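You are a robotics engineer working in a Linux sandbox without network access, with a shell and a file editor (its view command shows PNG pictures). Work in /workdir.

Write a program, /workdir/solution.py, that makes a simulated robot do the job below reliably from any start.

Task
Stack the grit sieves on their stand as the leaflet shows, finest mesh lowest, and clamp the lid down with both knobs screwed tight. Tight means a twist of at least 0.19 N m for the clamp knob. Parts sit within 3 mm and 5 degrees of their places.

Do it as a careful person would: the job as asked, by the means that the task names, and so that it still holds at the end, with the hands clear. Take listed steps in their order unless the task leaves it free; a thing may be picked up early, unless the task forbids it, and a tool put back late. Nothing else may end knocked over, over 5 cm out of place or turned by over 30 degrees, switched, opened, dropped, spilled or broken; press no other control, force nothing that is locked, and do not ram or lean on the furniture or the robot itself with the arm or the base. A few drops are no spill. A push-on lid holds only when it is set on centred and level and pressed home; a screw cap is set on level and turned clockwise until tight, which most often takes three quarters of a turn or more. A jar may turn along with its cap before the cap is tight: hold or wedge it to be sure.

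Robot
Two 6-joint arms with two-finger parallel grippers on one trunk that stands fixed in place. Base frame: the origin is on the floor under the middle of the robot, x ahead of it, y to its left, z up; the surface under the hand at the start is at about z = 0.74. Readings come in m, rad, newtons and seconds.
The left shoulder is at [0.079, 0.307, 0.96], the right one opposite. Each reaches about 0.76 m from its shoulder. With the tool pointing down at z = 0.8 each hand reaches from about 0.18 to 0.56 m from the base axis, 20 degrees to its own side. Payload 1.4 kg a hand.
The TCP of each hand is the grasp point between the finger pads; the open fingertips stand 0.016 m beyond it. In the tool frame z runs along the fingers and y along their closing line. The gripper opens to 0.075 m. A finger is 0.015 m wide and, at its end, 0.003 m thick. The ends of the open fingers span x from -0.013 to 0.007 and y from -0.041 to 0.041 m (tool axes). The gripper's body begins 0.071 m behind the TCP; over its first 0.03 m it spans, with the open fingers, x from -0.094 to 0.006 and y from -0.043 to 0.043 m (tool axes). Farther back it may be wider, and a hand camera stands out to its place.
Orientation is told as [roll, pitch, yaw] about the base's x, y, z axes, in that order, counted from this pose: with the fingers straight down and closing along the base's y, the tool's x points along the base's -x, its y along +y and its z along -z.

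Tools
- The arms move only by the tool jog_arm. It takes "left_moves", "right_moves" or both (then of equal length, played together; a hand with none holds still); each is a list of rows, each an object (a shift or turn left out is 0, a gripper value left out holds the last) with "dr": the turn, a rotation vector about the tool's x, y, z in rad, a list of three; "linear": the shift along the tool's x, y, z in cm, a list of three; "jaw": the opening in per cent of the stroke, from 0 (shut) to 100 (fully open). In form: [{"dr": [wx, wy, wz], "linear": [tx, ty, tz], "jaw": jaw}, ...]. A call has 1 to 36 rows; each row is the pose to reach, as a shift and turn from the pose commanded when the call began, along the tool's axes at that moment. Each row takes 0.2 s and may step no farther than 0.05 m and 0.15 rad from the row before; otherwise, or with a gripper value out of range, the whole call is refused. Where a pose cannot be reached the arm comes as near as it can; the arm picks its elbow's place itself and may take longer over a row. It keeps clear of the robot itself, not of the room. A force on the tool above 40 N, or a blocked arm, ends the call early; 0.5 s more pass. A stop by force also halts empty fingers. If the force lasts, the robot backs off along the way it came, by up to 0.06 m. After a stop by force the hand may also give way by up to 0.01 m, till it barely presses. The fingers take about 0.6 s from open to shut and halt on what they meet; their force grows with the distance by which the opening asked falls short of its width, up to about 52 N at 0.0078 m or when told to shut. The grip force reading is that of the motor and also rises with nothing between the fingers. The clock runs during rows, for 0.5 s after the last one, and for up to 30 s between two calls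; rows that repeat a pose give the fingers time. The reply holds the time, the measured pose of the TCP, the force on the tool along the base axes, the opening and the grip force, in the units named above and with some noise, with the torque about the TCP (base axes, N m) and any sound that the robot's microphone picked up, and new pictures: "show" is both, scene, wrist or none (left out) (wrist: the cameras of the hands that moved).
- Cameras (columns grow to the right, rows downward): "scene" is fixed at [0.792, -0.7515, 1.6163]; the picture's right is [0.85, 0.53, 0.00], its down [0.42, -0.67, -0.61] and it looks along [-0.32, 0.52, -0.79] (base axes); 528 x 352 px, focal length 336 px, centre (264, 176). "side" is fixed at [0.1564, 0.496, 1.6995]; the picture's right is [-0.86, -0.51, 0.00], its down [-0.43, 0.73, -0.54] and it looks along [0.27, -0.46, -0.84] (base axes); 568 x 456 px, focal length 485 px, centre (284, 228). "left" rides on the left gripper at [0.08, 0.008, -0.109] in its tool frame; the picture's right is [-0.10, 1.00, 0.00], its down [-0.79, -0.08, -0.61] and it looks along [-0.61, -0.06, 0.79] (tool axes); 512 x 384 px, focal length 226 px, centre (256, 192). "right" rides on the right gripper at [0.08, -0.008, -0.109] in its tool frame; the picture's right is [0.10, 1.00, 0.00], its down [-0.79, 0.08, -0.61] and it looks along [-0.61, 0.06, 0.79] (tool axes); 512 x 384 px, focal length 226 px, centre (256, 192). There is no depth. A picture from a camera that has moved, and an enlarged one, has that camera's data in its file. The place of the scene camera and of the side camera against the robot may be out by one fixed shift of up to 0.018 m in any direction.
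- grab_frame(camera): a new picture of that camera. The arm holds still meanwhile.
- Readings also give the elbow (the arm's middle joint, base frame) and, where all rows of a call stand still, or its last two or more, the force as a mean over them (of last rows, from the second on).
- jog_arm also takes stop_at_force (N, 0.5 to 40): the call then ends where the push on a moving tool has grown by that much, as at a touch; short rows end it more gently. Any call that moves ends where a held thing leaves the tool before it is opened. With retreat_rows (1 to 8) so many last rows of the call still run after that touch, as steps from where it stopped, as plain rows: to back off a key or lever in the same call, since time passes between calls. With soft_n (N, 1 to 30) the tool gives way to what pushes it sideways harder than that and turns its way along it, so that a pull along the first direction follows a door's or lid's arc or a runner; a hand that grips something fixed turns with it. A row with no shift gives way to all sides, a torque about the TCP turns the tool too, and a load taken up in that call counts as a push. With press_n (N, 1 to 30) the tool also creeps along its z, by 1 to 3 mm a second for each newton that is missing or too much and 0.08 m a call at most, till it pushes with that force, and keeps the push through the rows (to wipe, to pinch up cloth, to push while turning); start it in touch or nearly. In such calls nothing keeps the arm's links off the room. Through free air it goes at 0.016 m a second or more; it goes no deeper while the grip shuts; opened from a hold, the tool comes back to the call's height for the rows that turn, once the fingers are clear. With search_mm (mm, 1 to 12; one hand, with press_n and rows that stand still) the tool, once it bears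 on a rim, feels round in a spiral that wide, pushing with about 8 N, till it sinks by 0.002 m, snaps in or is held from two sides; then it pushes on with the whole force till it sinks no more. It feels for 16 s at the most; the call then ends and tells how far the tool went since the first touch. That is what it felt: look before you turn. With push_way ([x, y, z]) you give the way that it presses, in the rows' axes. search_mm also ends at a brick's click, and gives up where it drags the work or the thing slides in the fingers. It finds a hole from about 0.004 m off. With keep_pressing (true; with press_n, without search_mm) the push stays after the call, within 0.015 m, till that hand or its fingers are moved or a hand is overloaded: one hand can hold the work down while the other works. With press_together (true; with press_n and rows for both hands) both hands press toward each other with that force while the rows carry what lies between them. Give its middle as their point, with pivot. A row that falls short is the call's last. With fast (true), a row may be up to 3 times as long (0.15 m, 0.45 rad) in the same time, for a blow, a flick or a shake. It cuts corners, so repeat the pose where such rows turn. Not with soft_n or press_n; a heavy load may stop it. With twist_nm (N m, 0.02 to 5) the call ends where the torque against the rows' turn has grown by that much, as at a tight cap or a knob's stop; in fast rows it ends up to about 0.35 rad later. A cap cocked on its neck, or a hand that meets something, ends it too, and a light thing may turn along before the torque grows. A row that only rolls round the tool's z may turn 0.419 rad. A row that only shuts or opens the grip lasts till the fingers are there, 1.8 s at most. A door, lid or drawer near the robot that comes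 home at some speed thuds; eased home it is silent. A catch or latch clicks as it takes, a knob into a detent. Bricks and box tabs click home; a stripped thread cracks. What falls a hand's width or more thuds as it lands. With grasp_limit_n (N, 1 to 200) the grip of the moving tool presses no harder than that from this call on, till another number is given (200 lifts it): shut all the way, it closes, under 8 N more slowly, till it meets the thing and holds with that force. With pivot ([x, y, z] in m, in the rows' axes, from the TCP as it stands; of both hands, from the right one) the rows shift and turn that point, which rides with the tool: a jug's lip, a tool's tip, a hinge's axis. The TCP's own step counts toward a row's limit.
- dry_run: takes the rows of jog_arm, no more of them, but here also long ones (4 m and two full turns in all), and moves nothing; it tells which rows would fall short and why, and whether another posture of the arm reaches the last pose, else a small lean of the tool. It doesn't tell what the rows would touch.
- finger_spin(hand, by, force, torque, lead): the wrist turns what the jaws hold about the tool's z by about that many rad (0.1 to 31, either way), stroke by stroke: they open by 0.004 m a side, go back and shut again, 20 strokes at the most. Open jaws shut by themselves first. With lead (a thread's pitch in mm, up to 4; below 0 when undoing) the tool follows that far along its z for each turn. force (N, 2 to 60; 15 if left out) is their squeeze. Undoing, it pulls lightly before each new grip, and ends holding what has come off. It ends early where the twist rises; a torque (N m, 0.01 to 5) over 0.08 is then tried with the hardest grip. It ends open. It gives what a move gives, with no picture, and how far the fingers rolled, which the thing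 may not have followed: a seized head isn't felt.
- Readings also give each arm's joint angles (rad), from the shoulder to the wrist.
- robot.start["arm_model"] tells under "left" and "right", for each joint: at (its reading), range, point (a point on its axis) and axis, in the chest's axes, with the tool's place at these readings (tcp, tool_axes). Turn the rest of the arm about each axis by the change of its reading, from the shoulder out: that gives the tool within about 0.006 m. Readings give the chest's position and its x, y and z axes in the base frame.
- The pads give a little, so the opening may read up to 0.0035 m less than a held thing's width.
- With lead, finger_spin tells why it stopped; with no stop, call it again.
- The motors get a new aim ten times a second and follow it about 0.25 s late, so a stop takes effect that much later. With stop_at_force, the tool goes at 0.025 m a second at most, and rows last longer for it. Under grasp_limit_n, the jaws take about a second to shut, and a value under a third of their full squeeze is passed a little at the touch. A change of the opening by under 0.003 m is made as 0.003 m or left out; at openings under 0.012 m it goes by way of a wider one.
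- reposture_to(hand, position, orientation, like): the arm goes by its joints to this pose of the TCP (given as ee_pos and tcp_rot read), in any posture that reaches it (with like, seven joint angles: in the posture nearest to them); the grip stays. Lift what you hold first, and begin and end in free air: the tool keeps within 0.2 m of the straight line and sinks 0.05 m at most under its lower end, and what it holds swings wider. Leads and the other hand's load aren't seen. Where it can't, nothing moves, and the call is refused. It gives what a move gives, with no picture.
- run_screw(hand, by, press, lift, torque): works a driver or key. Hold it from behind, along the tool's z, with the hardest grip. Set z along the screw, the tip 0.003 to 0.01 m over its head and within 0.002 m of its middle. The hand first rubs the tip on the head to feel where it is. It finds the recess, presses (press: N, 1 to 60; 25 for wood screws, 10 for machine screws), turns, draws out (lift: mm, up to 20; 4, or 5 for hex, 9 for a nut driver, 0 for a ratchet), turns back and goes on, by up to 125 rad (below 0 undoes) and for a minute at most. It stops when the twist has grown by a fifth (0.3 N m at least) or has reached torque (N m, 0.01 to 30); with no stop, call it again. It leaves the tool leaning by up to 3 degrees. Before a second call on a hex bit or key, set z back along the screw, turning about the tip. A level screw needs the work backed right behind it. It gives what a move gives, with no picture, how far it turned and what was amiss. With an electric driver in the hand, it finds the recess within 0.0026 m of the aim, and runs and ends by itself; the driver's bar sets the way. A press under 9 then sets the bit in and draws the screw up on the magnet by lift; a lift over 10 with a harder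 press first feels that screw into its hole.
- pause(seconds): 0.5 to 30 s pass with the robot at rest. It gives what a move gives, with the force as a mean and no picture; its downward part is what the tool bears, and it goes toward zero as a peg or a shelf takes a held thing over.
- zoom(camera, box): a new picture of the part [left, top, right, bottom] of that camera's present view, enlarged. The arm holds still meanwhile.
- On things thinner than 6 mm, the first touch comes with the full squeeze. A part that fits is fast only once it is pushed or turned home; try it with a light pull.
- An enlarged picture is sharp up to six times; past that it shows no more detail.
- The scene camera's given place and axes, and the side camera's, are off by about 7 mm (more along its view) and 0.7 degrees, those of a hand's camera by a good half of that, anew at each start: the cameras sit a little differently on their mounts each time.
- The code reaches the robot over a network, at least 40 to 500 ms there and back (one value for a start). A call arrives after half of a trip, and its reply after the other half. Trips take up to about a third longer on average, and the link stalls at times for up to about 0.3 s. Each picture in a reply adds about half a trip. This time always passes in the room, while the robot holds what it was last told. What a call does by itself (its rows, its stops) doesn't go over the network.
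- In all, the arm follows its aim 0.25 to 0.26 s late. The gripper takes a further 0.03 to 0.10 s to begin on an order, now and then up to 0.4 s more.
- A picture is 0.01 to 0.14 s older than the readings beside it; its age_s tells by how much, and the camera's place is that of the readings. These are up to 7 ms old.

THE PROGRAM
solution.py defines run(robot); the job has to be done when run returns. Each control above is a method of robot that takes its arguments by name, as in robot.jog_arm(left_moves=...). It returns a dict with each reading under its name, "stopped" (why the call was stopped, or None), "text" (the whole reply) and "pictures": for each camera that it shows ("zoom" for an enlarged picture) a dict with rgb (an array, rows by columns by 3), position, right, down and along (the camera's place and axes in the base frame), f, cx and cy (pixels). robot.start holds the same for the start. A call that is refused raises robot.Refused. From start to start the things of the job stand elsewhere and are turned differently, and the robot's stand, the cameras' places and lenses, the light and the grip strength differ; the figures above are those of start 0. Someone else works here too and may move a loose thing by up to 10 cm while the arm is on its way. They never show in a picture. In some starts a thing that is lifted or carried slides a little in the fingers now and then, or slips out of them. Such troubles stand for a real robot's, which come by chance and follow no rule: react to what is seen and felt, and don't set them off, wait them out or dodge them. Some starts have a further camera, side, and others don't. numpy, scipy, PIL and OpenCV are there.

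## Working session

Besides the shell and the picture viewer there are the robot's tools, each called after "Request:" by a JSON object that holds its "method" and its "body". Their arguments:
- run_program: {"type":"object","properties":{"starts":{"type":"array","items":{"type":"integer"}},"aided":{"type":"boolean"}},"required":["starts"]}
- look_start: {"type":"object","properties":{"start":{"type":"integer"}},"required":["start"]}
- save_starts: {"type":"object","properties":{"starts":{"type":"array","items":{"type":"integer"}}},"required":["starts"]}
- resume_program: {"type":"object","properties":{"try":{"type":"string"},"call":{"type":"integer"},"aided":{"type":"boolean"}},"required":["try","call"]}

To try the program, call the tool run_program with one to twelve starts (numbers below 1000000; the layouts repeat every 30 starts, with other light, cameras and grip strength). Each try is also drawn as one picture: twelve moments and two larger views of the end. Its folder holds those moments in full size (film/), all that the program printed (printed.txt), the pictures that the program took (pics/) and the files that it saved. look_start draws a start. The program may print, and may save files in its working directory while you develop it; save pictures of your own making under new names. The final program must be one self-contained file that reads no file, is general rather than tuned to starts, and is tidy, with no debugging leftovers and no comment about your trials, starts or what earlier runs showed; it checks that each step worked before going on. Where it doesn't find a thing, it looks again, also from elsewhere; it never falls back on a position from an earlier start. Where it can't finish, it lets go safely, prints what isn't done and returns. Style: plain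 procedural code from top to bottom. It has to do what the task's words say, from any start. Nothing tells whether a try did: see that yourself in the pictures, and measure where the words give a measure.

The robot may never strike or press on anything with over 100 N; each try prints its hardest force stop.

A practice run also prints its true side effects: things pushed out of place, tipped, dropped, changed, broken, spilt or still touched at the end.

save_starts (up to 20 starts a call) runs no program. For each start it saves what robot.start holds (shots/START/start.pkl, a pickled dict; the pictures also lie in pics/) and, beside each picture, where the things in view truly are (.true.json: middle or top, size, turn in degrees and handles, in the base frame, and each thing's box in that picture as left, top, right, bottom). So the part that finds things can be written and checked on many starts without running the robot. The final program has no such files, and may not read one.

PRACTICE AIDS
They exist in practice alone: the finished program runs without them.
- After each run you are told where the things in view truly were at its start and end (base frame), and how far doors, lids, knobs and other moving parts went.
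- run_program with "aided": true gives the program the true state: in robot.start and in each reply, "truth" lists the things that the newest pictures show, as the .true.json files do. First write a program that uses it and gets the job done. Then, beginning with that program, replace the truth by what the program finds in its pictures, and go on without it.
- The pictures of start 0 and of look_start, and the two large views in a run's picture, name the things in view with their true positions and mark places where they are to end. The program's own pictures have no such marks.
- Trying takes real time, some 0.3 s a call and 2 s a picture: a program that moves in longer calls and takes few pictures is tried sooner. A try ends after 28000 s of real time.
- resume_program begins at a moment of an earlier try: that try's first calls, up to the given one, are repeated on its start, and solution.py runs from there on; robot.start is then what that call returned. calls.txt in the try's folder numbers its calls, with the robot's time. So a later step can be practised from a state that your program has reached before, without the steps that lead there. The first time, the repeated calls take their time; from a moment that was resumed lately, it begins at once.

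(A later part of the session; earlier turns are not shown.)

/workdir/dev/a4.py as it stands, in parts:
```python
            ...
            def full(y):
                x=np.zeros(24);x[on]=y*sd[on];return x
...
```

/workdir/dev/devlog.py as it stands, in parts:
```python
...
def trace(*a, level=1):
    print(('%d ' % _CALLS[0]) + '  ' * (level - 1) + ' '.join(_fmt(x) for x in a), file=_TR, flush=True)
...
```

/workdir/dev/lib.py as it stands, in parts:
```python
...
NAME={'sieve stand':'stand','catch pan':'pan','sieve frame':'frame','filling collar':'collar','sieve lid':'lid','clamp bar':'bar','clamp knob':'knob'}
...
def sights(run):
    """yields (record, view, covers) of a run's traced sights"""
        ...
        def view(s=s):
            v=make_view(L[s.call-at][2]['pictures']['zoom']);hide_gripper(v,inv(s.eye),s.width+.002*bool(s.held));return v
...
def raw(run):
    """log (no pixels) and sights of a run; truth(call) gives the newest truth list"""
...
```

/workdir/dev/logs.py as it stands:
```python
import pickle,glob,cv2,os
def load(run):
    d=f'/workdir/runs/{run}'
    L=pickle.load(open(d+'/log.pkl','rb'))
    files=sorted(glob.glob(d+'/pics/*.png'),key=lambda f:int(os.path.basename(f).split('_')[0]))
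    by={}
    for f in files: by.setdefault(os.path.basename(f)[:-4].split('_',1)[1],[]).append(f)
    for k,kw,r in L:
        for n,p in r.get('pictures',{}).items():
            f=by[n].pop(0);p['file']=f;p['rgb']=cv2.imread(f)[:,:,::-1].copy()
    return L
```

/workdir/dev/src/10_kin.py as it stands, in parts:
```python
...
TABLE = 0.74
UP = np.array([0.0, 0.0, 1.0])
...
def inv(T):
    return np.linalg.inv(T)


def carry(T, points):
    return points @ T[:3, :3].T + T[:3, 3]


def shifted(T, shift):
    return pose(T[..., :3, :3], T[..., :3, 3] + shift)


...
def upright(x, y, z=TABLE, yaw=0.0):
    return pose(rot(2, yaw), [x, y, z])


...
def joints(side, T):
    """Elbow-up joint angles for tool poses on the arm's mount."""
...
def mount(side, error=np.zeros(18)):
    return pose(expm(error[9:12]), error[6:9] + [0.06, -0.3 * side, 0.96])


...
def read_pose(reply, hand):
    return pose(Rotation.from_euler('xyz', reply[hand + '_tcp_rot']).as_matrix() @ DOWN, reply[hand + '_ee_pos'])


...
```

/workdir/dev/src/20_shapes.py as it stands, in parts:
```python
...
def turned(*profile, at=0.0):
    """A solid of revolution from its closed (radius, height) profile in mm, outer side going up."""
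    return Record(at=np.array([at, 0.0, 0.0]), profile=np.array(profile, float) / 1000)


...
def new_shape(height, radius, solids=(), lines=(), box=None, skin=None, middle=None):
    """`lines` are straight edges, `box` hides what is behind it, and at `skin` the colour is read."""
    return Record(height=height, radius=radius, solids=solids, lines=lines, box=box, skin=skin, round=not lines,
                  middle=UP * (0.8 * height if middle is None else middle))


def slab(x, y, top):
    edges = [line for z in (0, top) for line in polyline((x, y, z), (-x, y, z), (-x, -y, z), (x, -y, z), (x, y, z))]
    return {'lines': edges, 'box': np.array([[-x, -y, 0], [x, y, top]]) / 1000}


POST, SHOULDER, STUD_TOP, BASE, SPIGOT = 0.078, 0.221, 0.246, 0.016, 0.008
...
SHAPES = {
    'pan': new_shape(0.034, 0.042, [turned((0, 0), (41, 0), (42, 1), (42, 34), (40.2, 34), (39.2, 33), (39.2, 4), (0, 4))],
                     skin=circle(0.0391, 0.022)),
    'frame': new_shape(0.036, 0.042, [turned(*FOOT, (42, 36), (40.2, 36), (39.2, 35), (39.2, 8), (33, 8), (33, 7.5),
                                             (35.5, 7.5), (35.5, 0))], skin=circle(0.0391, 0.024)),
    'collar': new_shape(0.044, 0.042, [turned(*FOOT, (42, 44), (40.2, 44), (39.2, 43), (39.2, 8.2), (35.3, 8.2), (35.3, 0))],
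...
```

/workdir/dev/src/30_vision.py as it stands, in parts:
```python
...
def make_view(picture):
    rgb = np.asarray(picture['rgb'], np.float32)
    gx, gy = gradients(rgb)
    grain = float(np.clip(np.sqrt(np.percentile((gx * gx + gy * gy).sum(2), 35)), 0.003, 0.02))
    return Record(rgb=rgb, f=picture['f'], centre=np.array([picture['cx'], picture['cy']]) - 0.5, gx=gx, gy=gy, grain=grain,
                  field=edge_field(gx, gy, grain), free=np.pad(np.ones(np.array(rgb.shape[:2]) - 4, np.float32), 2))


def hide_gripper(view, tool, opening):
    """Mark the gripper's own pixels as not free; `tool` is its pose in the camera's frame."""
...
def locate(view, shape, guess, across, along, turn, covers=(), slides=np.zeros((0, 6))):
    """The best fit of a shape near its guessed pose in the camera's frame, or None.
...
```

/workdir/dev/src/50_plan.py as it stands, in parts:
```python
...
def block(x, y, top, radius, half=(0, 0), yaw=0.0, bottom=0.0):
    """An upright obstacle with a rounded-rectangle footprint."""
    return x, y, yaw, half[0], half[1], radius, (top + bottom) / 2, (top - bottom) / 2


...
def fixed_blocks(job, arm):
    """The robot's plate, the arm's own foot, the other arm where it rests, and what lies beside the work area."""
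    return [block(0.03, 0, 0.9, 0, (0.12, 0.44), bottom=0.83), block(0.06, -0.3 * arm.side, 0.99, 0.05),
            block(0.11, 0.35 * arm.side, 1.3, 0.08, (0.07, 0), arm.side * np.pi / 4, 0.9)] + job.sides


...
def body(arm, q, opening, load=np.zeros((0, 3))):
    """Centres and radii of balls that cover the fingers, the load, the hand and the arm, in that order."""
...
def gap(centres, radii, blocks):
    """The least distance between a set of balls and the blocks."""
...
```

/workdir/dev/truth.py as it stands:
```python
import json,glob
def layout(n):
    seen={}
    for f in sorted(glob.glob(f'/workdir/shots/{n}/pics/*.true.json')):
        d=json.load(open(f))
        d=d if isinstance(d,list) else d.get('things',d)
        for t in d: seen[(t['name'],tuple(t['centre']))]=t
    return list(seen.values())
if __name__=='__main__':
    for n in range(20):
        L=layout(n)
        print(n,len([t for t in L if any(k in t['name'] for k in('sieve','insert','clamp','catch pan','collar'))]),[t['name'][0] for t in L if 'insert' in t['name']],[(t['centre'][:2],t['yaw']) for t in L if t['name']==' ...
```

View /tmp/m.png

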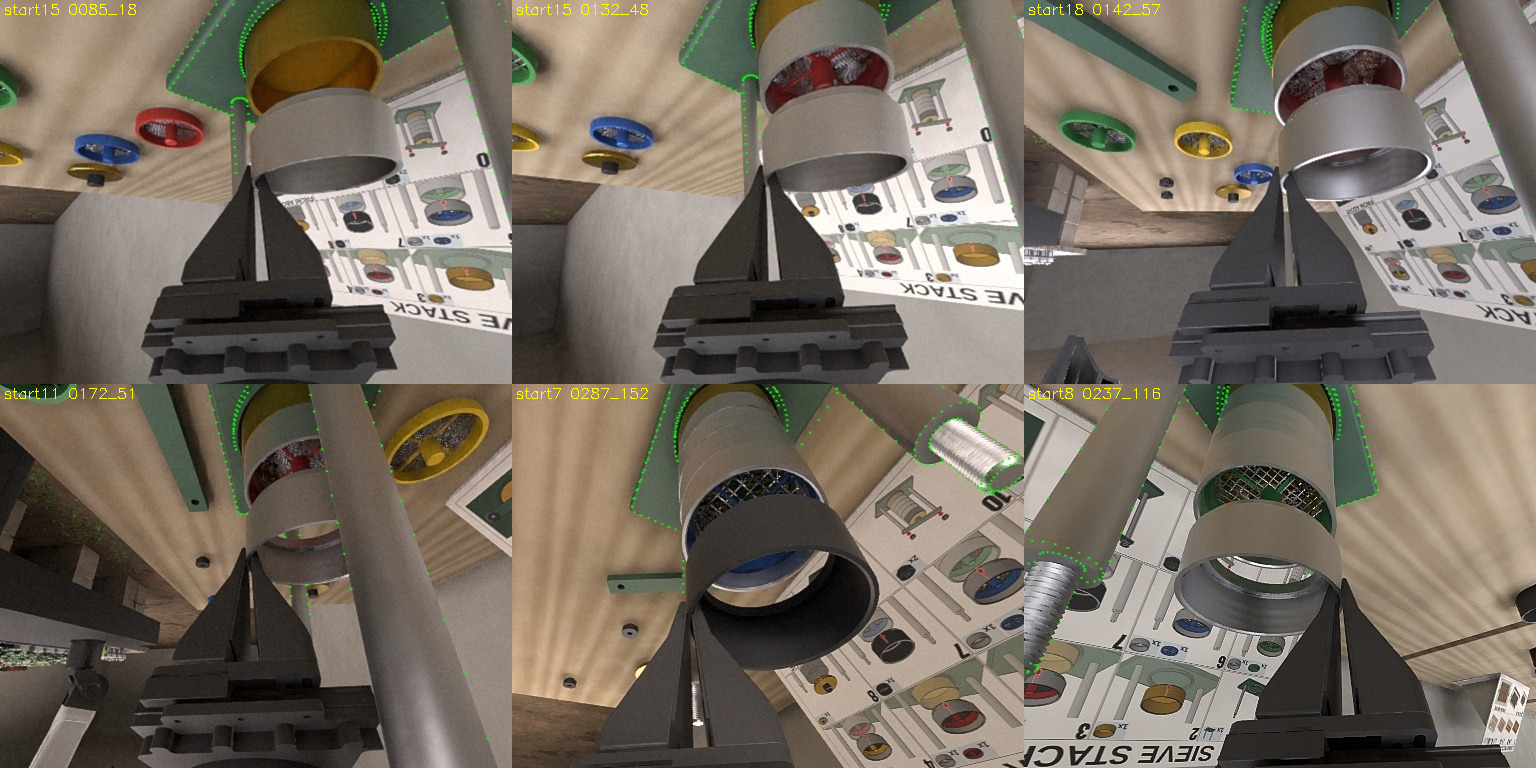

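```bash
cd /workdir/runs; grep -H -E "DROPPED|left the tool|SOUND|MOVED" */trace.txt | cut -c1-190; echo; cd /workdir/dev; python - <<'E'
import sys;sys.path.insert(0,'/workdir/dev')
from lib import *
# slides in the fingers: large hold changes
for d in sorted(glob.glob('/workdir/runs/0[12][70]_*')):
    run=d.split('/')[-1]
    if not os.path.exists(d+'/sights.pkl'): continue
    at,S=pickle.load(open(d+'/sights.pkl','rb'));out=[]
    for s in S:
        s=Record(**s)
        if s.held==s.name and s.fit and s.fit.score>.45:
            e=np.linalg.norm((s.fit.world-s.T)[:3,3]);a=np.degrees(np.arccos(min(1,s.fit.world[:3,2]@s.T[:3,2])))
            if (e>.004 or a>4) and not(out and out[-1][0]==s.call): out.append((s.call,s.name[:6],round(1000*e),round(a)))
    print(run,out)
E
```

```text
009_start0/trace.txt:57   jog l 9 None  err [0.461 0.263 -1.4] F [0.7 -0.7 -0.9] M [-0.01 0 0.01] w 0 stopped in row 8 (left hand): the held thing left the tool; the commanded pose is now th
011_start0/trace.txt:51 MOVED yellow insert [0.353 -0.45] [0.359 -0.468 0.737] score 0.511
011_start0/trace.txt:210 MOVED blue insert [0.486 -0.41] [0.494 -0.431 0.737] score 0.546
011_start0/trace.txt:219   jog l 17 None  err [-65.8 109.9 2.2] F [-0.7 1.0 -0.5] M [-0.01 0.02 0.02] w 0 stopped in row 8 (left hand): the held thing left the tool; the commanded pose is no
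011_start0/trace.txt:219 DROPPED frame [0.351 0.007 0.907]
011_start0/trace.txt:220 MOVED frame [0.387 0.025] [0.356 0.026 0.741] score 0.448
011_start0/trace.txt:415 SOUND heard: thud
011_start0/trace.txt:415   jog r 22 None  err [128.2 -168.5 -23.1] F [0.6 0.3 -0.6] M [0 -0.03 0] w 0 stopped in row 10 (right hand): the held thing left the tool; the commanded pose is now 
011_start0/trace.txt:415 DROPPED lid [0.581 -0.26 0.966]
011_start0/trace.txt:418 MOVED lid [0.589 -0.257] [0.596 -0.329 0.738] score 0.682
011_start0/trace.txt:428   jog r 9 None  err [-0.356 0.687 -15.5] F [0.2 -0.3 -0.8] M [0.02 0.02 0.01] w 0 stopped in row 6 (right hand): the held thing left the tool; the commanded pose is 
011_start0/trace.txt:428 DROPPED lid [0.588 -0.329 0.827]
011_start0/trace.txt:429 MOVED lid [0.594 -0.329] [0.594 -0.333 0.74] score 0.682
015_start0/trace.txt:467   jog r 9 None  err [0.4 1.4 -16.3] F [-1.2 0.4 0.6] M [0 -0.04 0.02] w 0 stopped in row 6 (right hand): the held thing left the tool; the commanded pose is now the 
015_start0/trace.txt:467 DROPPED bar [0.311 -0.117 0.812]
015_start0/trace.txt:471 MOVED bar [0.309 -0.129] [0.308 -0.127 0.737] score 0.82
016_start0/trace.txt:519 DROPPED knob [0.438 -0.154 1.0]
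017_start1/trace.txt:225 MOVED frame [0.461 0.212] [0.461 0.212 0.74] score 0.52
017_start1/trace.txt:230 MOVED frame [0.46 0.212] [0.46 0.212 0.74] score 0.513
017_start1/trace.txt:235 MOVED frame [0.46 0.213] [0.46 0.213 0.741] score 0.502
017_start1/trace.txt:240 MOVED frame [0.46 0.213] [0.459 0.212 0.74] score 0.496
017_start1/trace.txt:245 MOVED frame [0.46 0.212] [0.46 0.212 0.741] score 0.497
017_start1/trace.txt:250 MOVED frame [0.46 0.212] [0.46 0.212 0.741] score 0.515
017_start1/trace.txt:255 MOVED frame [0.46 0.212] [0.46 0.212 0.74] score 0.513
017_start1/trace.txt:260 MOVED frame [0.459 0.212] [0.459 0.212 0.74] score 0.478
017_start19/trace.txt:328 MOVED bar [0.264 -0.208] [0.259 -0.197 0.733] score 0.599
017_start19/trace.txt:337 MOVED bar [0.264 -0.206] [0.265 -0.209 0.741] score 0.889
017_start3/trace.txt:166 MOVED yellow insert [0.414 -0.426] [0.415 -0.426 0.741] score 0.638
017_start3/trace.txt:173 MOVED yellow insert [0.415 -0.426] [0.415 -0.425 0.741] score 0.624
017_start3/trace.txt:180 MOVED yellow insert [0.415 -0.426] [0.415 -0.425 0.74] score 0.625
017_start3/trace.txt:187 MOVED yellow insert [0.415 -0.425] [0.415 -0.425 0.74] score 0.617
017_start3/trace.txt:194 MOVED yellow insert [0.414 -0.425] [0.415 -0.426 0.74] score 0.623
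017_start3/trace.txt:223 MOVED yellow insert [0.32 -0.05] [0.297 -0.004 0.736] score 0.708
017_start4/trace.txt:321 MOVED lid [0.534 -0.775] [0.53 -0.78 0.743] score 0.601
017_start4/trace.txt:328 MOVED lid [0.53 -0.782] [0.532 -0.778 0.742] score 0.604
017_start4/trace.txt:335 MOVED lid [0.531 -0.78] [0.531 -0.78 0.741] score 0.588
017_start4/trace.txt:642 SOUND heard: thud
017_start4/trace.txt:643 SOUND heard: thud
017_start6/trace.txt:56 MOVED pan [0.25 0.155] [0.26 0.08 0.738] score 0.492
017_start6/trace.txt:186 MOVED yellow insert [0.286 -0.353] [0.287 -0.352 0.739] score 0.686
017_start6/trace.txt:194 MOVED yellow insert [0.286 -0.353] [0.287 -0.353 0.738] score 0.699
017_start6/trace.txt:202 MOVED yellow insert [0.286 -0.353] [0.287 -0.353 0.738] score 0.707
017_start6/trace.txt:210 MOVED yellow insert [0.287 -0.353] [0.287 -0.353 0.738] score 0.695
017_start6/trace.txt:218 MOVED yellow insert [0.286 -0.353] [0.287 -0.353 0.739] score 0.709
017_start6/trace.txt:223 MOVED yellow insert [0.287 -0.353] [0.286 -0.354 0.74] score 0.665
017_start6/trace.txt:231 MOVED yellow insert [0.286 -0.354] [0.287 -0.353 0.738] score 0.707
017_start6/trace.txt:241 MOVED yellow insert [0.286 -0.353] [0.287 -0.353 0.738] score 0.689
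017_start6/trace.txt:249 MOVED yellow insert [0.286 -0.353] [0.287 -0.352 0.738] score 0.731
017_start6/trace.txt:257 MOVED yellow insert [0.287 -0.352] [0.287 -0.353 0.738] score 0.698
017_start6/trace.txt:265 MOVED yellow insert [0.287 -0.353] [0.287 -0.353 0.738] score 0.701
020_start15/trace.txt:51 MOVED frame [0.549 0.18] [0.569 0.176 0.734] score 0.356
020_start15/trace.txt:73 MOVED frame [0.47 0.038] [0.478 0.098 0.741] score 0.416
020_start15/trace.txt:702 SOUND heard: thud
020_start16/trace.txt:175 MOVED frame [0.4 0.418] [0.335 0.462 0.734] score 0.379
020_start16/trace.txt:229 SOUND heard: thud
020_start16/trace.txt:229   jog l 28 None  err [59.0 221.2 -20.5] F [1.4 0 -0.6] M [0.01 0 -0.01] w 0 stopped in row 8 (left hand): the held thing left the tool; the commanded pose is now th
020_start16/trace.txt:229 DROPPED frame [0.538 0.293 0.915]
020_start16/trace.txt:233 MOVED frame [0.547 0.334] [0.551 0.348 0.737] score 0.417
020_start2/trace.txt:300 MOVED bar [0.65 -0.211] [0.627 -0.21 0.74] score 0.845
020_start7/trace.txt:55 MOVED pan [0.29 0.214] [0.259 0.281 0.74] score 0.627
020_start8/trace.txt:58 MOVED pan [0.391 0.332] [0.342 0.279 0.738] score 0.568

017_start1 []
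017_start10 []
017_start19 [(292, 'collar', 4, 1)]
017_start3 [(727, 'knob', 4, 0)]
017_start4 []
017_start6 []
020_start0 [(87, 'frame', 3, 4), (141, 'frame', 5, 0), (145, 'frame', 4, 0)]
020_start11 [(214, 'yellow', 13, 7), (223, 'yellow', 14, 6), (278, 'yellow', 13, 6), (338, 'yellow', 7, 9), (377, 'yellow', 14, 1), (608, 'bar', 4, 1)]
020_start12 [(165, 'yellow', 4, 4), (168, 'yellow', 4, 4)]
020_start15 [(365, 'bar', 4, 2)]
020_start16 [(332, 'bar', 6, 0)]
020_start18 [(200, 'frame', 6, 0), (204, 'frame', 4, 0), (206, 'frame', 5, 0), (243, 'green ', 5, 1), (260, 'green ', 4, 0), (316, 'blue i', 6, 7), (319, 'blue i', 6, 7), (329, 'blue i', 6, 7), (332, 'blue i', 6, 7), (436, 'bar', 4, 3)]
020_start2 [(352, 'bar', 4, 3)]
020_start5 [(334, 'bar', 4, 1)]
020_start7 [(335, 'bar', 5, 0)]
020_start8 []
020_start9 [(116, 'red in', 10, 7)]
```

```bash
cd /workdir/dev; grep -n "stopped" /workdir/runs/020_start8/trace.txt /workdir/runs/020_start7/trace.txt /workdir/runs/020_start5/trace.txt /workdir/runs/020_start18/trace.txt | grep -v torque | cut -c14-260; python - <<'E'
import sys;sys.path.insert(0,'/workdir/dev')
from lib import *
L,S,truth=raw('020_start8')
for c in (248,249): print([l for l in L[c][2]['text'].split('\n') if not l.startswith(('left','chest'))])
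for c,(n,kw,r) in enumerate(L):
    if r.get('stopped') and 'torque' not in r['stopped']: print(c,r['stopped'])
import collections
cnt=collections.Counter()
for d in glob.glob('/workdir/runs/020_*/log.pkl'):
    for c,(n,kw,r) in enumerate(pickle.load(open(d,'rb'))):
        for l in r.get('text','').split('\n'):
            if not l.startswith(('left_','right_','chest','time_s','left joints','right joints')): cnt[''.join(ch for ch in l if not ch.isdigit())[:170]]+=1
for k,v in cnt.most_common(25): print(v,k)
E
```

```text
/020_start8/trace.txt:774:568   jog l 17 None {'twist_nm': 0.25} err [-2.9 -2.0 -2.2] F [0.7 -1.0 -0.1] M [0.15 -0.02 -0.07] w 24.4 stopped in row 11 (left hand): the force on the tool passed its limit at 40 N (the readings are from after the
/020_start7/trace.txt:185:155   jog l 6 None {'stop_at_force': 12} err [-0.6 0.4 4.6] F [0.3 1.3 1.3] M [-0.03 0.02 0.02] w 2.6 stopped in row 5 (left hand): the force on the tool changed by as much as was asked; the commanded pose now li
/020_start5/trace.txt:273:211   jog l 11 None {'stop_at_force': 12} err [0.7 -0.4 3.6] F [0.4 0.3 0.9] M [0 -0.03 -0.02] w 12.3 stopped in row 11 (left hand): the force on the tool changed by as much as was asked; the commanded pose now l
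/020_start18/trace.txt:707:481   jog l 5 None {'stop_at_force': 12} err [-0 0 9.3] F [-1.3 0.3 0.8] M [0.02 0.03 0.05] w 24.8 stopped in row 5 (left hand): the force on the tool changed by as much as was asked; the commanded pose now li
['time_s: 486.5', 'right_ee_pos: [0.3029, -0.3543, 0.8596]', 'right_tcp_rot: [0.166, -0.862, 0.286]', 'right_force: [-1.2, -0.2, 1.3]', 'right_torque: [-0.01, 0.0, -0.04]', 'right_grip_width: 0.0296', 'right_grip_force: 0.0', 'right_joint angles: [-0.597, -0.253, 0.0, 2.705, 0.192, 0.819, -0.759]', 'right_elbow: [0.0219, -0.2742, 1.216]', "right hand out of reach, approached as far as the arm can: row 15 (row 15: the arm would meet the robot's body; short by 0.014 m and 0.035 rad)", "right joints allow a turn about the tool's z of: [3.142, -1.222]"]
['time_s: 487.6', 'right_ee_pos: [0.3024, -0.3547, 0.8581]', 'right_tcp_rot: [0.166, -0.858, 0.291]', 'right_force: [-0.5, 1.3, -0.2]', 'right_torque: [0.0, 0.01, -0.02]', 'right_grip_width: 0.0296', 'right_grip_force: 0.0', 'right_joint angles: [-0.599, -0.244, 0.0, 2.702, 0.194, 0.819, -0.768]', 'right_elbow: [0.0241, -0.2752, 1.2159]', "right hand out of reach, approached as far as the arm can: row 1 (row 1: the arm would meet the robot's body; short by 0.014 m and 0.035 rad)", "right joints allow a turn about the tool's z of: [3.142, -1.222]"]
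568 stopped in row 11 (left hand): the force on the tool passed its limit at 40 N (the readings are from after the stop); the commanded pose is now the measured one
2372 . times; it has an f, cx and cy of its own
136 stops so far: , the hardest at  N
12 stopped in row  (left hand): the torque grew by the amount asked; the commanded pose is now the measured one
6 stopped in row  (right hand): the torque grew by the amount asked; the commanded pose is now the measured one
5 right hand out of reach, approached as far as the arm can: row  (row : the arm would meet the robot's body; short by . m and . rad)
3 stopped in row  (left hand): the force on the tool changed by as much as was asked; the commanded pose now lies on the row's line, as far along as the tool got
2 heard: thud
1 stopped in row  (left hand): the force on the tool passed its limit at  N (the readings are from after the stop); the commanded pose is now the measured one
1 stopped in row  (left hand): the held thing left the tool; the commanded pose is now the measured one
```

```bash
cd /workdir/dev; awk '$1>=562 && $1<=584' /workdir/runs/020_start8/trace.txt | cut -c1-150; python - <<'E'
import sys;sys.path.insert(0,'/workdir/dev')
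from lib import *
L,S,truth=raw('020_start8')
print([l for l in L[568][2]['text'].split('\n') if not l.startswith(('right','chest'))])
job=pickle.load(open('/workdir/runs/020_start8/job0248.pkl','rb'));arm=job.arms[1]
c,r=body(arm,arm.q,.03)
for b in fixed_blocks(job,arm)[:3]: g=gap(c[:,None],r[:,None],[b]);print(np.round(b,3),g.min(),g.argmin(),len(g),c[g.argmin()])
E
```

```text
562   jog l 13 None  err [-0.3 0.7 0.2] F [-0.7 -0.4 -0.5] M [0.01 -0.01 0] w 39.7 
563   jog l 4 0  err [0.5 -0.6 0.4] F [-0.9 0.1 0.6] M [-0.15 -0.11 -0.05] w 24.6 
564   jog l 17 None {'twist_nm': 0.25} err [0.4 0.9 0.1] F [-0.6 0.5 -0.2] M [-0.07 0.03 0.02] w 24.6 
564 stroke 5.9 twist 0 F [-0.6 0.5 -0.2] off [0.406 0.966 0.049]
565   jog l 3 0.04  err [-1.0 -0.2 -1.6] F [1.1 0 -0.1] M [-0.01 0 0.01] w 39.7 
566   jog l 13 None  err [-0.4 -0.3 0.6] F [1.1 0.2 0.6] M [-0.04 0.06 -0.01] w 39.7 
567   jog l 4 0  err [-0.1 0.3 -0.9] F [0 0.2 1.1] M [-0.07 -0.08 0.01] w 24.1 
568   jog l 17 None {'twist_nm': 0.25} err [-2.9 -2.0 -2.2] F [0.7 -1.0 -0.1] M [0.15 -0.02 -0.07] w 24.4 stopped in row 11 (left hand): the force on 
568 stroke 6.0 twist 0.32 F [0.7 -1.0 -0.1] off [-1.1 0.396 -0.558]
569   jog l 3 0.04  err [0 -0.1 0] F [0.6 -0.3 -0.4] M [0.03 0.02 0.04] w 40.3 
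570   jog l 9 None  err [0.7 0.3 0.8] F [-0.8 0.4 -0.5] M [-0.03 -0.02 -0.02] w 40.3 
571   jog l 4 0  err [-0 0.3 0.2] F [0 1.0 0.7] M [-0.18 -0.05 -0.02] w 24.4 
572   jog l 3 None  err [-0.2 -0.4 -0.3] F [-0.7 0.2 1.1] M [-0.05 -0.1 0.16] w 24.4 
572 twist 0.136 F [-0.7 0.2 1.1] at -0.709
573   jog l 3 None  err [0.3 0.7 -0.2] F [0.7 0.4 4.1] M [-0.2 -0.05 0.13] w 24.4 
573 twist 0.109 F [0.7 0.4 4.1] at -2.8
574   jog l 3 None  err [-0 0.1 -0.1] F [0.4 -1.1 2.5] M [0.27 -0.02 0.21] w 24.4 
574 twist 0.198 F [0.4 -1.1 2.5] at -4.9
575   jog l 3 None  err [-0 0.2 -0.1] F [-1.6 0.5 1.1] M [-0.08 -0.08 0.18] w 24.4 
575 twist 0.152 F [-1.6 0.5 1.1] at -6.5
576   jog l 3 None  err [-0 0.2 -0.1] F [-1.2 -0.8 -0.5] M [0.1 -0.01 0.28] w 24.4 
576 twist 0.262 F [-1.2 -0.8 -0.5] at -8.5
577   jog l 3 None  err [-0.2 -0.7 -0.1] F [-0.2 -0.8 2.4] M [0.05 -0.07 0.35] w 24.4 
577 twist 0.335 F [-0.2 -0.8 2.4] at -10.2
578   jog l 3 None  err [0.1 0.5 0.3] F [-0.5 -0.6 0.4] M [0.09 -0.04 0.32] w 24.4 
578 twist 0.303 F [-0.5 -0.6 0.4] at -12.0
579   jog l 3 None  err [-0.1 0.3 -0.2] F [0.6 0.3 1.3] M [-0.01 0.01 0.32] w 24.4 
579 twist 0.299 F [0.6 0.3 1.3] at -14.1
580   jog l 3 None  err [-0 0.3 -0.1] F [0.9 -1.2 2.1] M [0.13 0.02 0.38] w 24.4 
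580 twist 0.369 F [0.9 -1.2 2.1] at -15.9
580 TIGHT turns 6.0 idle 0.0204 [0.299 0.369] [0.9 -1.2 2.1]
581   jog l 4 0.04  err [-0.1 -1.1 -0.7] F [0.1 -0.1 0.3] M [0.02 -0.01 0] w 40.3 
582   jog l 4 None  err [0.2 0.3 1.5] F [-1.3 0.5 -0.2] M [0 0 0.01] w 40.3 
583   see knob sc 0.58 sh 1.00 d [0.5 -0 -0.3] tilt 0.1 sd [0.2 0 0.1] v0583_252.jpg
583 plan tighten left stops 0 merit 0.463 pitch 30.0 range 90.0
584   jog l 9 0.04  err [-0.1 -0.5 0.1] F [1.5 -0.7 0.7] M [0.05 0.01 -0.02] w 40.3 
['time_s: 1156.8', 'left_ee_pos: [0.5121, 0.2016, 0.9888]', 'left_tcp_rot: [-0.026, -0.464, -0.373]', 'left_force: [0.7, -1.0, -0.1]', 'left_torque: [0.15, -0.02, -0.07]', 'left_grip_width: 0.0244', 'left_grip_force: 50.9', 'left_joint angles: [0.192, 0.497, 0.0, 1.187, 1.004, 1.464, -0.164]', 'left_elbow: [0.203, 0.2719, 1.1919]', "left joints allow a turn about the tool's z of: [1.92, -2.269]", 'stops so far: 1, the hardest at 40 N', 'stopped in row 11 (left hand): the force on the tool passed its limit at 40 N (the readings are from after the stop); the commanded pose is now the measured one']
[0.03  0.    0.    0.12  0.44  0.    0.865 0.035] 0.020771629989147188 49 60 [ 0.1928 -0.4225  0.8683]
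[ 0.06  -0.3    0.     0.     0.     0.05   0.495  0.495] 0.08802903759479522 57 60 [ 0.1896 -0.3872  1.065 ]
[0.11  0.35  0.785 0.07  0.    0.08  1.1   0.2  ] 0.44758756160736085 51 60 [ 0.0214 -0.2758  1.2112]
```

```bash
cd /workdir/dev; python - <<'E'
import sys;sys.path.insert(0,'/workdir/dev')
from lib import *
P=[]
for d in sorted(glob.glob('/workdir/runs/0[12][70]_*/log.pkl')):
    for c,(n,kw,r) in enumerate(pickle.load(open(d,'rb'))):
        if n!='jog_arm': continue
        h='left' if 'left_moves' in kw else 'right';side=-1. if h=='left' else 1.
        arm=Record(side=side,error=np.zeros(18),play=0.);q=joints(side,inv(mount(side))@read_pose(r,h))
        cs,rs=body(arm,q,.03);g=gap(cs[:,None],rs[:,None],[block(0.03, 0, 0.9, 0, (0.12, 0.44), bottom=0.83)])
        if g.min()<.035: P.append((round(float(g.min()),3),d.split('/')[-2][4:],c,int(g.argmin()),np.round(cs[g.argmin()],3).tolist(),'body' in r['text']))
P.sort();seen=set()
for p in P:
    if (p[1],p[2]//8) not in seen: seen.add((p[1],p[2]//8));print(p)
E
```

```text
(0.004, 'start8', 248, 49, [0.176, -0.41, 0.868], True)
(0.014, 'start11', 166, 49, [0.186, 0.297, 0.858], False)
(0.015, 'start11', 95, 49, [0.187, -0.091, 0.902], False)
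(0.015, 'start11', 169, 49, [0.187, 0.297, 0.905], False)
(0.018, 'start11', 87, 49, [0.19, -0.091, 0.9], False)
(0.019, 'start0', 374, 49, [0.191, -0.344, 0.861], False)
(0.019, 'start0', 376, 49, [0.191, -0.344, 0.861], False)
(0.019, 'start19', 148, 49, [0.155, -0.48, 0.904], False)
(0.019, 'start8', 190, 49, [0.148, 0.481, 0.902], False)
(0.02, 'start19', 152, 49, [0.154, -0.482, 0.882], False)
(0.021, 'start6', 187, 49, [0.193, -0.259, 0.901], False)
(0.022, 'start6', 58, 37, [0.19, 0.129, 0.902], False)
(0.022, 'start6', 64, 37, [0.19, 0.127, 0.834], False)
(0.022, 'start6', 179, 49, [0.194, -0.262, 0.902], False)
(0.023, 'start8', 182, 49, [0.15, 0.485, 0.907], False)
(0.023, 'start9', 81, 49, [0.195, -0.038, 0.827], False)
(0.024, 'start19', 191, 37, [0.192, -0.372, 0.84], False)
(0.024, 'start19', 192, 37, [0.192, -0.372, 0.84], False)
(0.024, 'start6', 203, 49, [0.195, -0.26, 0.905], False)
(0.024, 'start6', 214, 49, [0.196, -0.259, 0.9], False)
(0.024, 'start6', 232, 49, [0.196, -0.257, 0.9], False)
(0.024, 'start9', 75, 49, [0.196, -0.04, 0.893], False)
(0.025, 'start10', 53, 28, [0.193, 0.156, 0.899], False)
(0.025, 'start10', 149, 49, [0.197, 0.257, 0.904], False)
(0.026, 'start10', 57, 28, [0.194, 0.157, 0.875], False)
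(0.026, 'start10', 154, 49, [0.198, 0.259, 0.857], False)
(0.026, 'start3', 387, 49, [0.196, 0.454, 0.843], False)
(0.026, 'start5', 53, 49, [0.198, 0.395, 0.858], False)
(0.026, 'start5', 56, 49, [0.198, 0.392, 0.835], False)
(0.026, 'start5', 173, 49, [0.198, 0.311, 0.904], False)
(0.026, 'start7', 62, 30, [0.194, 0.256, 0.882], False)
(0.027, 'start3', 381, 49, [0.195, 0.452, 0.915], False)
(0.027, 'start6', 165, 49, [0.198, 0.186, 0.904], False)
(0.028, 'start2', 74, 49, [0.2, -0.227, 0.834], False)
(0.028, 'start5', 153, 49, [0.2, -0.278, 0.881], False)
(0.028, 'start5', 179, 49, [0.2, 0.312, 0.834], False)
(0.028, 'start6', 219, 49, [0.2, -0.262, 0.904], False)
(0.029, 'start19', 238, 49, [0.201, -0.1, 0.892], False)
(0.029, 'start2', 71, 49, [0.201, -0.229, 0.881], False)
(0.029, 'start2', 360, 49, [0.201, -0.333, 0.852], False)
(0.029, 'start5', 161, 49, [0.201, -0.278, 0.884], False)
(0.029, 'start6', 157, 49, [0.201, 0.187, 0.908], False)
(0.03, 'start10', 176, 49, [0.202, 0.144, 0.901], False)
(0.03, 'start6', 198, 49, [0.202, -0.244, 0.896], False)
(0.03, 'start7', 281, 49, [0.202, 0.347, 0.896], False)
(0.03, 'start8', 229, 49, [0.201, 0.452, 0.871], False)
(0.031, 'start19', 171, 49, [0.203, -0.053, 0.836], False)
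(0.031, 'start3', 310, 49, [0.203, 0.417, 0.86], False)
(0.031, 'start3', 313, 49, [0.203, 0.415, 0.835], False)
(0.031, 'start5', 318, 28, [0.199, 0.057, 0.855], False)
(0.031, 'start7', 52, 49, [0.203, 0.099, 0.859], False)
(0.031, 'start7', 279, 49, [0.203, 0.345, 0.896], False)
(0.032, 'start1', 206, 49, [0.204, -0.254, 0.899], False)
(0.032, 'start10', 174, 49, [0.204, 0.145, 0.904], False)
(0.032, 'start2', 357, 49, [0.204, -0.332, 0.901], False)
(0.032, 'start8', 232, 49, [0.203, 0.453, 0.85], False)
(0.033, 'start1', 208, 49, [0.205, -0.256, 0.878], False)
(0.033, 'start19', 165, 49, [0.205, -0.056, 0.905], False)
(0.033, 'start6', 50, 49, [0.205, 0.036, 0.899], False)
(0.034, 'start16', 50, 49, [0.206, 0.257, 0.89], False)
(0.035, 'start3', 88, 49, [0.206, 0.198, 0.904], False)
```

```bash
cd /workdir/dev; cat > k2.py <<'E'
from lib import *
C=[]
def pack(s):
    v=s.view();return dict(pic=dict(rgb=v.rgb.astype(np.uint8),f=v.f,cx=v.centre[0]+.5,cy=v.centre[1]+.5),eye=s.eye,width=s.width,cov=s.covers,T=s.T,camera=s.camera,fit=s.fit and s.fit.world,call=s.call)
for d in sorted(glob.glob('/workdir/runs/020_*')):
    run=d.split('/')[-1]
    if not os.path.exists(d+'/log.pkl'): continue
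    L,_,truth=raw(run);S=list(sights(run))
    downs=[int(l.split()[0]) for l in open(d+'/trace.txt') if l.split()[1:2]==['down']]
    for c in downs:
        k=[s for s in S if s.call==c and s.held=='knob' and s.fit]
        if not k: continue
        k=max(k,key=lambda s:s.fit.score);p,t=truth(c,'knob',k.fit.world[:3,3])
        pre=[s for s in S if c-14<s.call<c and s.name=='stand' and s.held=='knob']
        if not pre or not .975<p[2]<.9835: continue
        C.append(dict(run=run[9:],knob=k.fit.world,z=p[2],pre=[pack(s) for s in pre[-3:]],down=pack(k)))
pickle.dump(C,open('/tmp/k2.pkl','wb'));print(len(C),[(c['run'],c['z']) for c in C])
E
python k2.py | sed 's/np.float64//g'; cat > k3.py <<'E'
from lib import *
C=pickle.load(open('/tmp/k2.pkl','rb'))
def bar_shape(hw,top=12): return new_shape(0.012, 0.095, [turned((4.85, 12), (0, 12), at=x) for x in (-POST, POST)], **slab(95, hw, top))
R={}
for c in C:
  for s in c['pre']:
    s=Record(**s);v=make_view(s.pic);hide_gripper(v,inv(s.eye),s.width+.002);cov=[(SHAPES[k],T) for k,T in s.cov];ci=inv(s.camera)
    tru=c['knob'][:3,3];ray=tru-s.camera[:3,3];el=np.degrees(np.arctan2(-ray[2],np.hypot(*ray[:2])));f=ray*[1,1,0]/np.hypot(*ray[:2]);l=np.cross(UP,f)
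    top=np.array([POST*np.sign((inv(s.T)@np.r_[tru,1])[0]),0,c['z']-TABLE])
    def add(key,W):
        d=1000*(carry(W,top)-tru) if W is not None else np.full(3,np.nan);R.setdefault(key,[]).append((d@f,d@l,d[2],el))
    add('map',s.T);add('old',s.fit)
    nb=[x for x in cov if x[0] is not SHAPES['bar']]
    for hw,t in ((12,12),(11.85,12),(11.85,11.85)):
      for a,b,turn in ((.002,.001,.004),(.003,.003,.01)):
        G=s.T@upright(0,0,.221);fb=locate(v,bar_shape(hw,t),ci@G,a,b,turn,nb)
        W=fb and shifted(s.T,carry(s.camera@fb.T@upright(0,0,-.221),top)-carry(s.T,top));add(f'bar{hw,t,a,b,turn}',W)
        if fb and hw==11.85 and t==12:
            for a2,b2 in((.0007,.0003),):
                f2=locate(v,SHAPES['stand'],ci@W,a2,b2,.001,cov);add(f'both{a,b,turn,a2,b2}',f2 and s.camera@f2.T)
for k,E in R.items():
    E=np.array(E);o='%38s'%k
    for m in (E[:,3]<28,E[:,3]>=28): o+=' | n%d nan%d mean %s sd %s max %s'%(m.sum(),np.isnan(E[m,0]).sum(),np.nanmean(E[m,:3],0).round(1),np.nanstd(E[m,:3],0).round(1),np.nanmax(abs(E[m,:3]),0).round(1))
    print(o)
E
python k3.py
```

```text
22 [('0', (0.98)), ('0', (0.98)), ('11', (0.98)), ('11', (0.98)), ('12', (0.98)), ('12', (0.98)), ('15', (0.98)), ('15', (0.982)), ('16', (0.98)), ('16', (0.982)), ('18', (0.98)), ('18', (0.98)), ('18', (0.98)), ('2', (0.98)), ('2', (0.98)), ('5', (0.98)), ('7', (0.98)), ('7', (0.982)), ('8', (0.98)), ('8', (0.98)), ('9', (0.98)), ('9', (0.98))]
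                                   map | n24 nan0 mean [-0.6 -0.5 -0. ] sd [3.6 1.2 0.4] max [10.2  3.2  0.8] | n40 nan0 mean [ 0.4  0.2 -0.1] sd [0.4 0.7 0.4] max [1.  1.5 0.9]
                                   old | n24 nan0 mean [ 0.4  0.1 -1. ] sd [3.3 0.5 0.9] max [9.1 1.1 3.3] | n40 nan0 mean [ 0.5 -0.1 -0.3] sd [0.5 0.4 0.7] max [1.5 1.4 2. ]
      bar(12, 12, 0.002, 0.001, 0.004) | n24 nan0 mean [-0.  -0.  -0.6] sd [3.5 0.8 0.5] max [10.5  2.   1.3] | n40 nan0 mean [ 1.6  0.  -1.4] sd [0.8 0.8 0.9] max [3.1 2.  3.2]
       bar(12, 12, 0.003, 0.003, 0.01) | n24 nan0 mean [ 0.5 -0.  -0.8] sd [3.3 0.8 0.6] max [8.4 2.  1.8] | n40 nan0 mean [ 2.3  0.  -1.9] sd [0.7 0.8 0.8] max [3.5 1.9 3.7]
   bar(11.85, 12, 0.002, 0.001, 0.004) | n24 nan0 mean [-0.4 -0.1 -0.4] sd [3.3 0.8 0.5] max [9.3 2.  1. ] | n40 nan0 mean [ 1.3 -0.  -1.1] sd [0.7 0.8 0.6] max [2.6 2.1 2. ]
both(0.002, 0.001, 0.004, 0.0007, 0.0003) | n24 nan0 mean [-0.1  0.1 -0.3] sd [3.4 0.5 0.8] max [9.4 1.1 1.7] | n40 nan1 mean [ 1.5 -0.1 -0.9] sd [0.7 0.4 0.6] max [3.1 1.4 2.1]
    bar(11.85, 12, 0.003, 0.003, 0.01) | n24 nan0 mean [-0.3 -0.1 -0.4] sd [3.3 0.8 0.4] max [9.2 1.9 1.2] | n40 nan0 mean [ 1.5 -0.  -1.3] sd [0.6 0.8 0.6] max [2.7 2.1 2.9]
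both(0.003, 0.003, 0.01, 0.0007, 0.0003) | n24 nan0 mean [ 0.   0.1 -0.3] sd [3.4 0.5 0.8] max [9.3 1.1 1.7] | n40 nan1 mean [ 1.7 -0.1 -1. ] sd [0.6 0.4 0.6] max [3.1 1.4 2.5]
bar(11.85, 11.85, 0.002, 0.001, 0.004) | n24 nan0 mean [-1.2 -0.1  0.1] sd [3.3 0.7 0.4] max [10.   1.9  1.1] | n40 nan0 mean [ 0.8 -0.  -0.6] sd [0.6 0.8 0.5] max [2.  2.  1.6]
 bar(11.85, 11.85, 0.003, 0.003, 0.01) | n24 nan0 mean [-0.8 -0.1 -0.2] sd [3.2 0.8 0.5] max [10.1  1.8  1.4] | n40 nan0 mean [ 1.1 -0.  -0.9] sd [0.6 0.8 0.7] max [2.  1.9 2.4]
```

```bash
cd /workdir/dev; cat > k3.py <<'E'
from lib import *
C=pickle.load(open('/tmp/k2.pkl','rb'))
def bar_shape(hw,top=12,hl=95,bot=0):
    sh=slab(hl,hw,top-bot);sh['lines']=[(a+UP*bot/1000,b+UP*bot/1000) for a,b in sh['lines']];sh['box']=sh['box']+UP*bot/1000
    return new_shape(0.012, 0.095, [turned((4.85, 12), (0, 12), at=x) for x in (-POST, POST)], **sh)
R={}
for c in C:
  line=''
  for s in c['pre'][-1:]:
    s=Record(**s);v=make_view(s.pic);hide_gripper(v,inv(s.eye),s.width+.002);cov=[(SHAPES[k],T) for k,T in s.cov];ci=inv(s.camera)
    tru=c['knob'][:3,3];ray=tru-s.camera[:3,3];el=np.degrees(np.arctan2(-ray[2],np.hypot(*ray[:2])));f=ray*[1,1,0]/np.hypot(*ray[:2]);l=np.cross(UP,f)
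    top=np.array([POST*np.sign((inv(s.T)@np.r_[tru,1])[0]),0,.2405])
    def add(key,W):
        global line
        d=1000*(carry(W,top)-tru) if W is not None else np.full(3,np.nan);line+=' %s[%4.1f %4.1f %4.1f]'%(key,d@f,d@l,d[2])
    add('map',s.T);add('old',s.fit)
    nb=[x for x in cov if x[0] is not SHAPES['bar']]
    for k,B in enumerate((bar_shape(11.85),bar_shape(11.75,11.8,94.8,.2))):
        G=s.T@upright(0,0,.221);fb=locate(v,B,ci@G,.002,.0015,.004,nb)
        W=fb and shifted(s.T,carry(s.camera@fb.T@upright(0,0,-.221),top)-carry(s.T,top));add(f'bar{k}',W);line+=' %.2f'%(fb.score if fb else 0)
  print('%2s %d el%2.0f z%.3f'%(c['run'],s.call,el,c['z']),line)
E
python k3.py
```

```text
 0 393 el42 z0.980  map[ 0.2 -0.2 -0.4] old[ 0.8 -0.1  0.7] bar0[ 1.0 -0.8 -1.0] 0.66 bar1[-0.7 -0.7  0.4] 0.63
 0 418 el33 z0.980  map[ 0.2 -1.0  0.1] old[-0.1 -0.2  0.1] bar0[ 1.3 -0.8 -1.0] 0.68 bar1[-1.1 -0.6  0.6] 0.66
11 652 el30 z0.980  map[-0.3  0.4  0.9] old[ 0.5 -0.1  0.7] bar0[ 2.6  0.8 -0.3] 0.66 bar1[-0.1  0.6  1.4] 0.63
11 692 el37 z0.980  map[ 0.7  0.2  0.6] old[ 0.4  0.2  0.3] bar0[ 2.1  0.4 -1.1] 0.51 bar1[ 0.1  0.2  0.4] 0.54
12 503 el27 z0.980  map[ 0.3 -0.0  1.0] old[ 1.2  0.2 -1.1] bar0[ 1.3  0.5 -0.3] 0.69 bar1[-2.0  0.6  1.5] 0.74
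12 540 el24 z0.980  map[ 0.8 -1.1 -0.1] old[ 1.3 -0.0  0.2] bar0[ 1.0 -0.1  0.4] 0.63 bar1[-2.4  0.1  1.8] 0.66
15 575 el20 z0.980  map[ 1.0 -1.2  0.6] old[ 2.4 -0.4 -0.2] bar0[ 1.4 -1.2 -0.3] 0.62 bar1[-1.9 -1.0  1.3] 0.58
15 699 el17 z0.982  map[-10.2  0.5 -1.8] old[-7.9 -0.6 -3.0] bar0[-8.9 -0.5 -2.6] 0.57 bar1[-10.5 -0.7 -2.0] 0.58
16 412 el25 z0.980  map[ 1.0 -0.1  0.5] old[ 2.5 -0.2 -0.3] bar0[ 2.3  0.7 -0.4] 0.61 bar1[ 0.3  0.7  0.5] 0.58
16 437 el30 z0.982  map[-0.2  0.8 -1.5] old[ 0.3 -0.3  0.0] bar0[ 1.6  1.0 -2.5] 0.57 bar1[-0.7  0.8 -1.0] 0.60
18 488 el23 z0.980  map[ 0.9  1.5  1.3] old[ 0.9  0.0 -2.2] bar0[ 1.2 -0.8  0.9] 0.58 bar1[-0.5 -0.9  1.7] 0.58
18 533 el 9 z0.980  map[ 0.8 -3.2  0.1] old[ 1.4 -0.0 -1.4] bar0[ 0.2 -0.1  0.4] 0.73 bar1[-3.1 -0.2  1.3] 0.69
18 726 el23 z0.980  map[ 0.7 -0.4  0.7] old[ 1.5  0.9 -1.7] bar0[ 1.0  0.6 -0.1] 0.74 bar1[-1.9  0.7  1.6] 0.69
 2 372 el35 z0.980  map[ 0.8 -0.4 -0.1] old[ 0.8 -0.1  0.5] bar0[ 1.6 -0.0 -0.9] 0.60 bar1[-0.8  0.1  1.2] 0.59
 2 399 el38 z0.980  map[ 0.3  0.0  0.7] old[ 0.7  0.0 -0.5] bar0[ 2.5 -0.4 -0.7] 0.72 bar1[ 0.4 -0.2  1.0] 0.68
 5 374 el43 z0.980  map[ 0.5  0.1  0.1] old[ 0.1 -0.2  0.1] bar0[ 1.7 -1.2 -0.8] 0.61 bar1[ 0.3 -1.1  0.7] 0.57
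 7 393 el43 z0.980  map[ 0.4  0.7 -0.2] old[-0.2  0.1  0.6] bar0[ 1.5  0.7 -1.4] 0.62 bar1[-0.3  0.6  0.8] 0.60
 7 427 el33 z0.982  map[ 0.9 -0.8 -1.3] old[ 0.6  0.2 -1.4] bar0[ 1.7  0.5 -1.9] 0.70 bar1[-0.4  0.8 -0.5] 0.71
 8 414 el34 z0.980  map[ 0.7  0.6  0.8] old[ 1.2  0.0  0.0] bar0[ 0.7 -0.0  0.0] 0.73 bar1[-0.6  0.0  1.2] 0.72
 8 450 el25 z0.980  map[ 0.7  0.0  0.2] old[ 0.8  0.4 -0.1] bar0[-0.6  0.1  0.4] 0.64 bar1[-2.0  0.0  1.3] 0.67
 9 376 el33 z0.980  map[ 0.7  1.2  0.1] old[ 1.2  0.2 -0.4] bar0[ 0.7  0.6 -0.9] 0.70 bar1[-1.1  0.6  0.5] 0.74
 9 417 el42 z0.980  map[ 0.6  0.6  0.5] old[ 1.3  0.2  0.6] bar0[ 1.9  0.8 -1.0] 0.71 bar1[-0.1  0.8  1.2] 0.72
```

```bash
cd /workdir/dev; cat > d1.py <<'E'
from lib import *
"""stack offsets from the stand (truth) at each plan"""
for d in sorted(glob.glob(f'/workdir/runs/{sys.argv[1]}*')):
    run=d.split('/')[-1]
    if not os.path.exists(d+'/log.pkl'): continue
    L=pickle.load(open(d+'/log.pkl','rb'));at=pickle.load(open(d+'/sights.pkl','rb'))[0]
    plans={int(l.split()[0])-at:l.split()[2][:3] for l in open(d+'/trace.txt') if l.split()[1:2]==['plan']};plans[len(L)-1]='end'
    st=None;now={};line=run[9:];prev=None
    for c,(n,kw,r) in enumerate(L):
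        for t in r.get('truth') or []:
            if 'stand' in t['name']: st=np.array(t['centre'][:2])
        for t in r.get('truth') or []:
            if NAME.get(t['name']) in('pan','frame','collar','lid') and st is not None and np.linalg.norm(st-t['centre'][:2])<.008:
                for z in (.756,.782,.81,.838,.866,.894,.93):
                    if abs(t['foot_top_z'][0]-z)<.0015: now[z]=np.array(t['centre'][:2])
        if c in plans and now:
            o=np.round(1000*(now[max(now)]-st)).astype(int);line+=f' {o[0]},{o[1]} {plans[c]}'
    print(line,'|',*['%d,%d'%tuple(np.round(1000*(now[z]-st))) for z in sorted(now)])
E
python d1.py 020
```

```text
0 0,0 fra 1,0 red 0,0 fra 6,5 yel 6,5 fra 1,-1 gre 1,-1 fra 0,0 blu 0,0 col -1,0 lid 0,0 bar 0,0 kno 0,0 kno 0,0 tig 1,0 tig 1,0 end | 0,0 1,0 1,0 0,0 0,0 0,0 1,0
11 0,0 fra -4,3 red -4,3 fra 2,1 yel 2,1 yel 2,1 yel 2,1 fra 0,0 gre 0,0 fra -1,1 blu -1,1 col 1,0 lid 0,0 bar 0,0 kno 0,0 kno 0,0 kno 1,0 tig 1,0 tig 0,0 end | 0,0 0,1 1,0 0,0 1,-1 0,0 0,0
12 -1,0 fra -1,-5 red -1,-5 fra 0,-1 yel 2,-3 yel 1,-2 fra 0,-2 gre 0,-2 fra 3,-2 blu 3,-2 blu 3,-2 col 3,-1 lid 3,0 bar 3,0 kno 3,0 kno 3,0 tig 2,0 tig 2,1 end | 1,-1 1,-1 1,-2 2,-2 2,-1 2,0 2,1
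15 3,2 fra 3,2 fra 3,2 red 3,2 fra 0,1 yel 0,1 fra 1,0 gre 1,0 fra 3,-1 blu 3,-1 col 3,-1 lid 4,1 bar 4,1 bar 4,1 kno 4,1 kno 4,1 kno 4,1 kno 4,1 end | 1,0 2,-1 2,0 3,-1 3,-1 4,0 4,1
16 0,2 fra 0,0 red 0,0 fra 2,0 yel 2,0 fra 2,0 fra 2,2 gre 2,2 fra 2,2 fra 1,0 blu 1,0 col 2,0 lid 1,1 bar 1,1 bar 1,1 bar 1,1 kno 1,1 kno 1,1 tig 1,1 tig 1,1 end | 1,0 1,0 2,0 2,-1 2,0 1,0 1,1
18 0,1 fra 1,0 red 1,0 fra 1,1 yel 1,1 fra 1,0 gre 2,0 fra 3,0 blu 4,1 col 4,0 lid 5,3 bar 5,3 bar 5,3 kno 5,3 kno 5,3 kno 5,2 kno 5,2 kno 5,2 tig 5,2 tig 5,2 end | 1,0 1,0 2,-1 3,0 4,0 4,1 5,2
2 -1,-2 fra 2,-1 red 2,-1 fra 0,0 yel 0,1 fra 1,0 gre 1,0 fra 0,-1 blu 1,-1 col 1,0 lid 1,1 bar 1,1 bar 1,1 kno 1,1 kno 1,1 tig 1,1 tig 1,0 end | 1,0 1,0 1,0 1,-1 1,-1 1,0 1,0
5 -1,0 fra -1,0 red -1,0 fra -2,-1 yel -2,-1 fra 2,0 gre 2,0 fra 2,0 blu 2,0 col 1,0 lid 1,0 bar 1,0 kno 1,0 kno 1,0 kno 1,0 tig 1,1 tig 1,1 end | 1,0 1,0 2,0 2,0 2,0 1,1 1,1
7 0,0 fra -2,4 red -2,4 fra 1,-2 yel 0,-2 fra 2,-2 gre 2,-2 fra -1,-1 blu -1,-1 col 2,-1 lid 2,0 bar 2,0 kno 2,0 kno 2,0 kno 2,0 tig 2,1 tig 3,1 end | 1,0 1,-1 2,-2 3,-1 3,-1 3,0 3,1
8 1,-1 fra -2,4 red -2,4 fra 1,-1 yel 1,-1 fra 1,0 gre 1,-1 fra 0,0 blu 0,0 blu 0,0 blu 0,0 blu 0,0 blu 0,0 blu 0,0 blu 0,0 col 1,1 lid 1,-1 bar 1,-1 kno 1,-1 kno 1,-1 kno 1,-1 tig 1,-1 tig 0,-1 end | 0,0 1,0 1,0 0,-1 0,0 0,0 0,-1
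9 4,-3 fra -2,0 red -2,0 fra 0,-1 yel 0,-1 fra 0,-1 gre 0,-1 fra 0,-1 blu 1,0 col 0,1 lid 0,0 bar 0,0 bar 0,0 kno 0,0 kno 0,0 kno 0,0 tig 0,0 tig 0,0 end | 0,1 0,0 0,-1 1,-1 1,0 0,1 0,0
```

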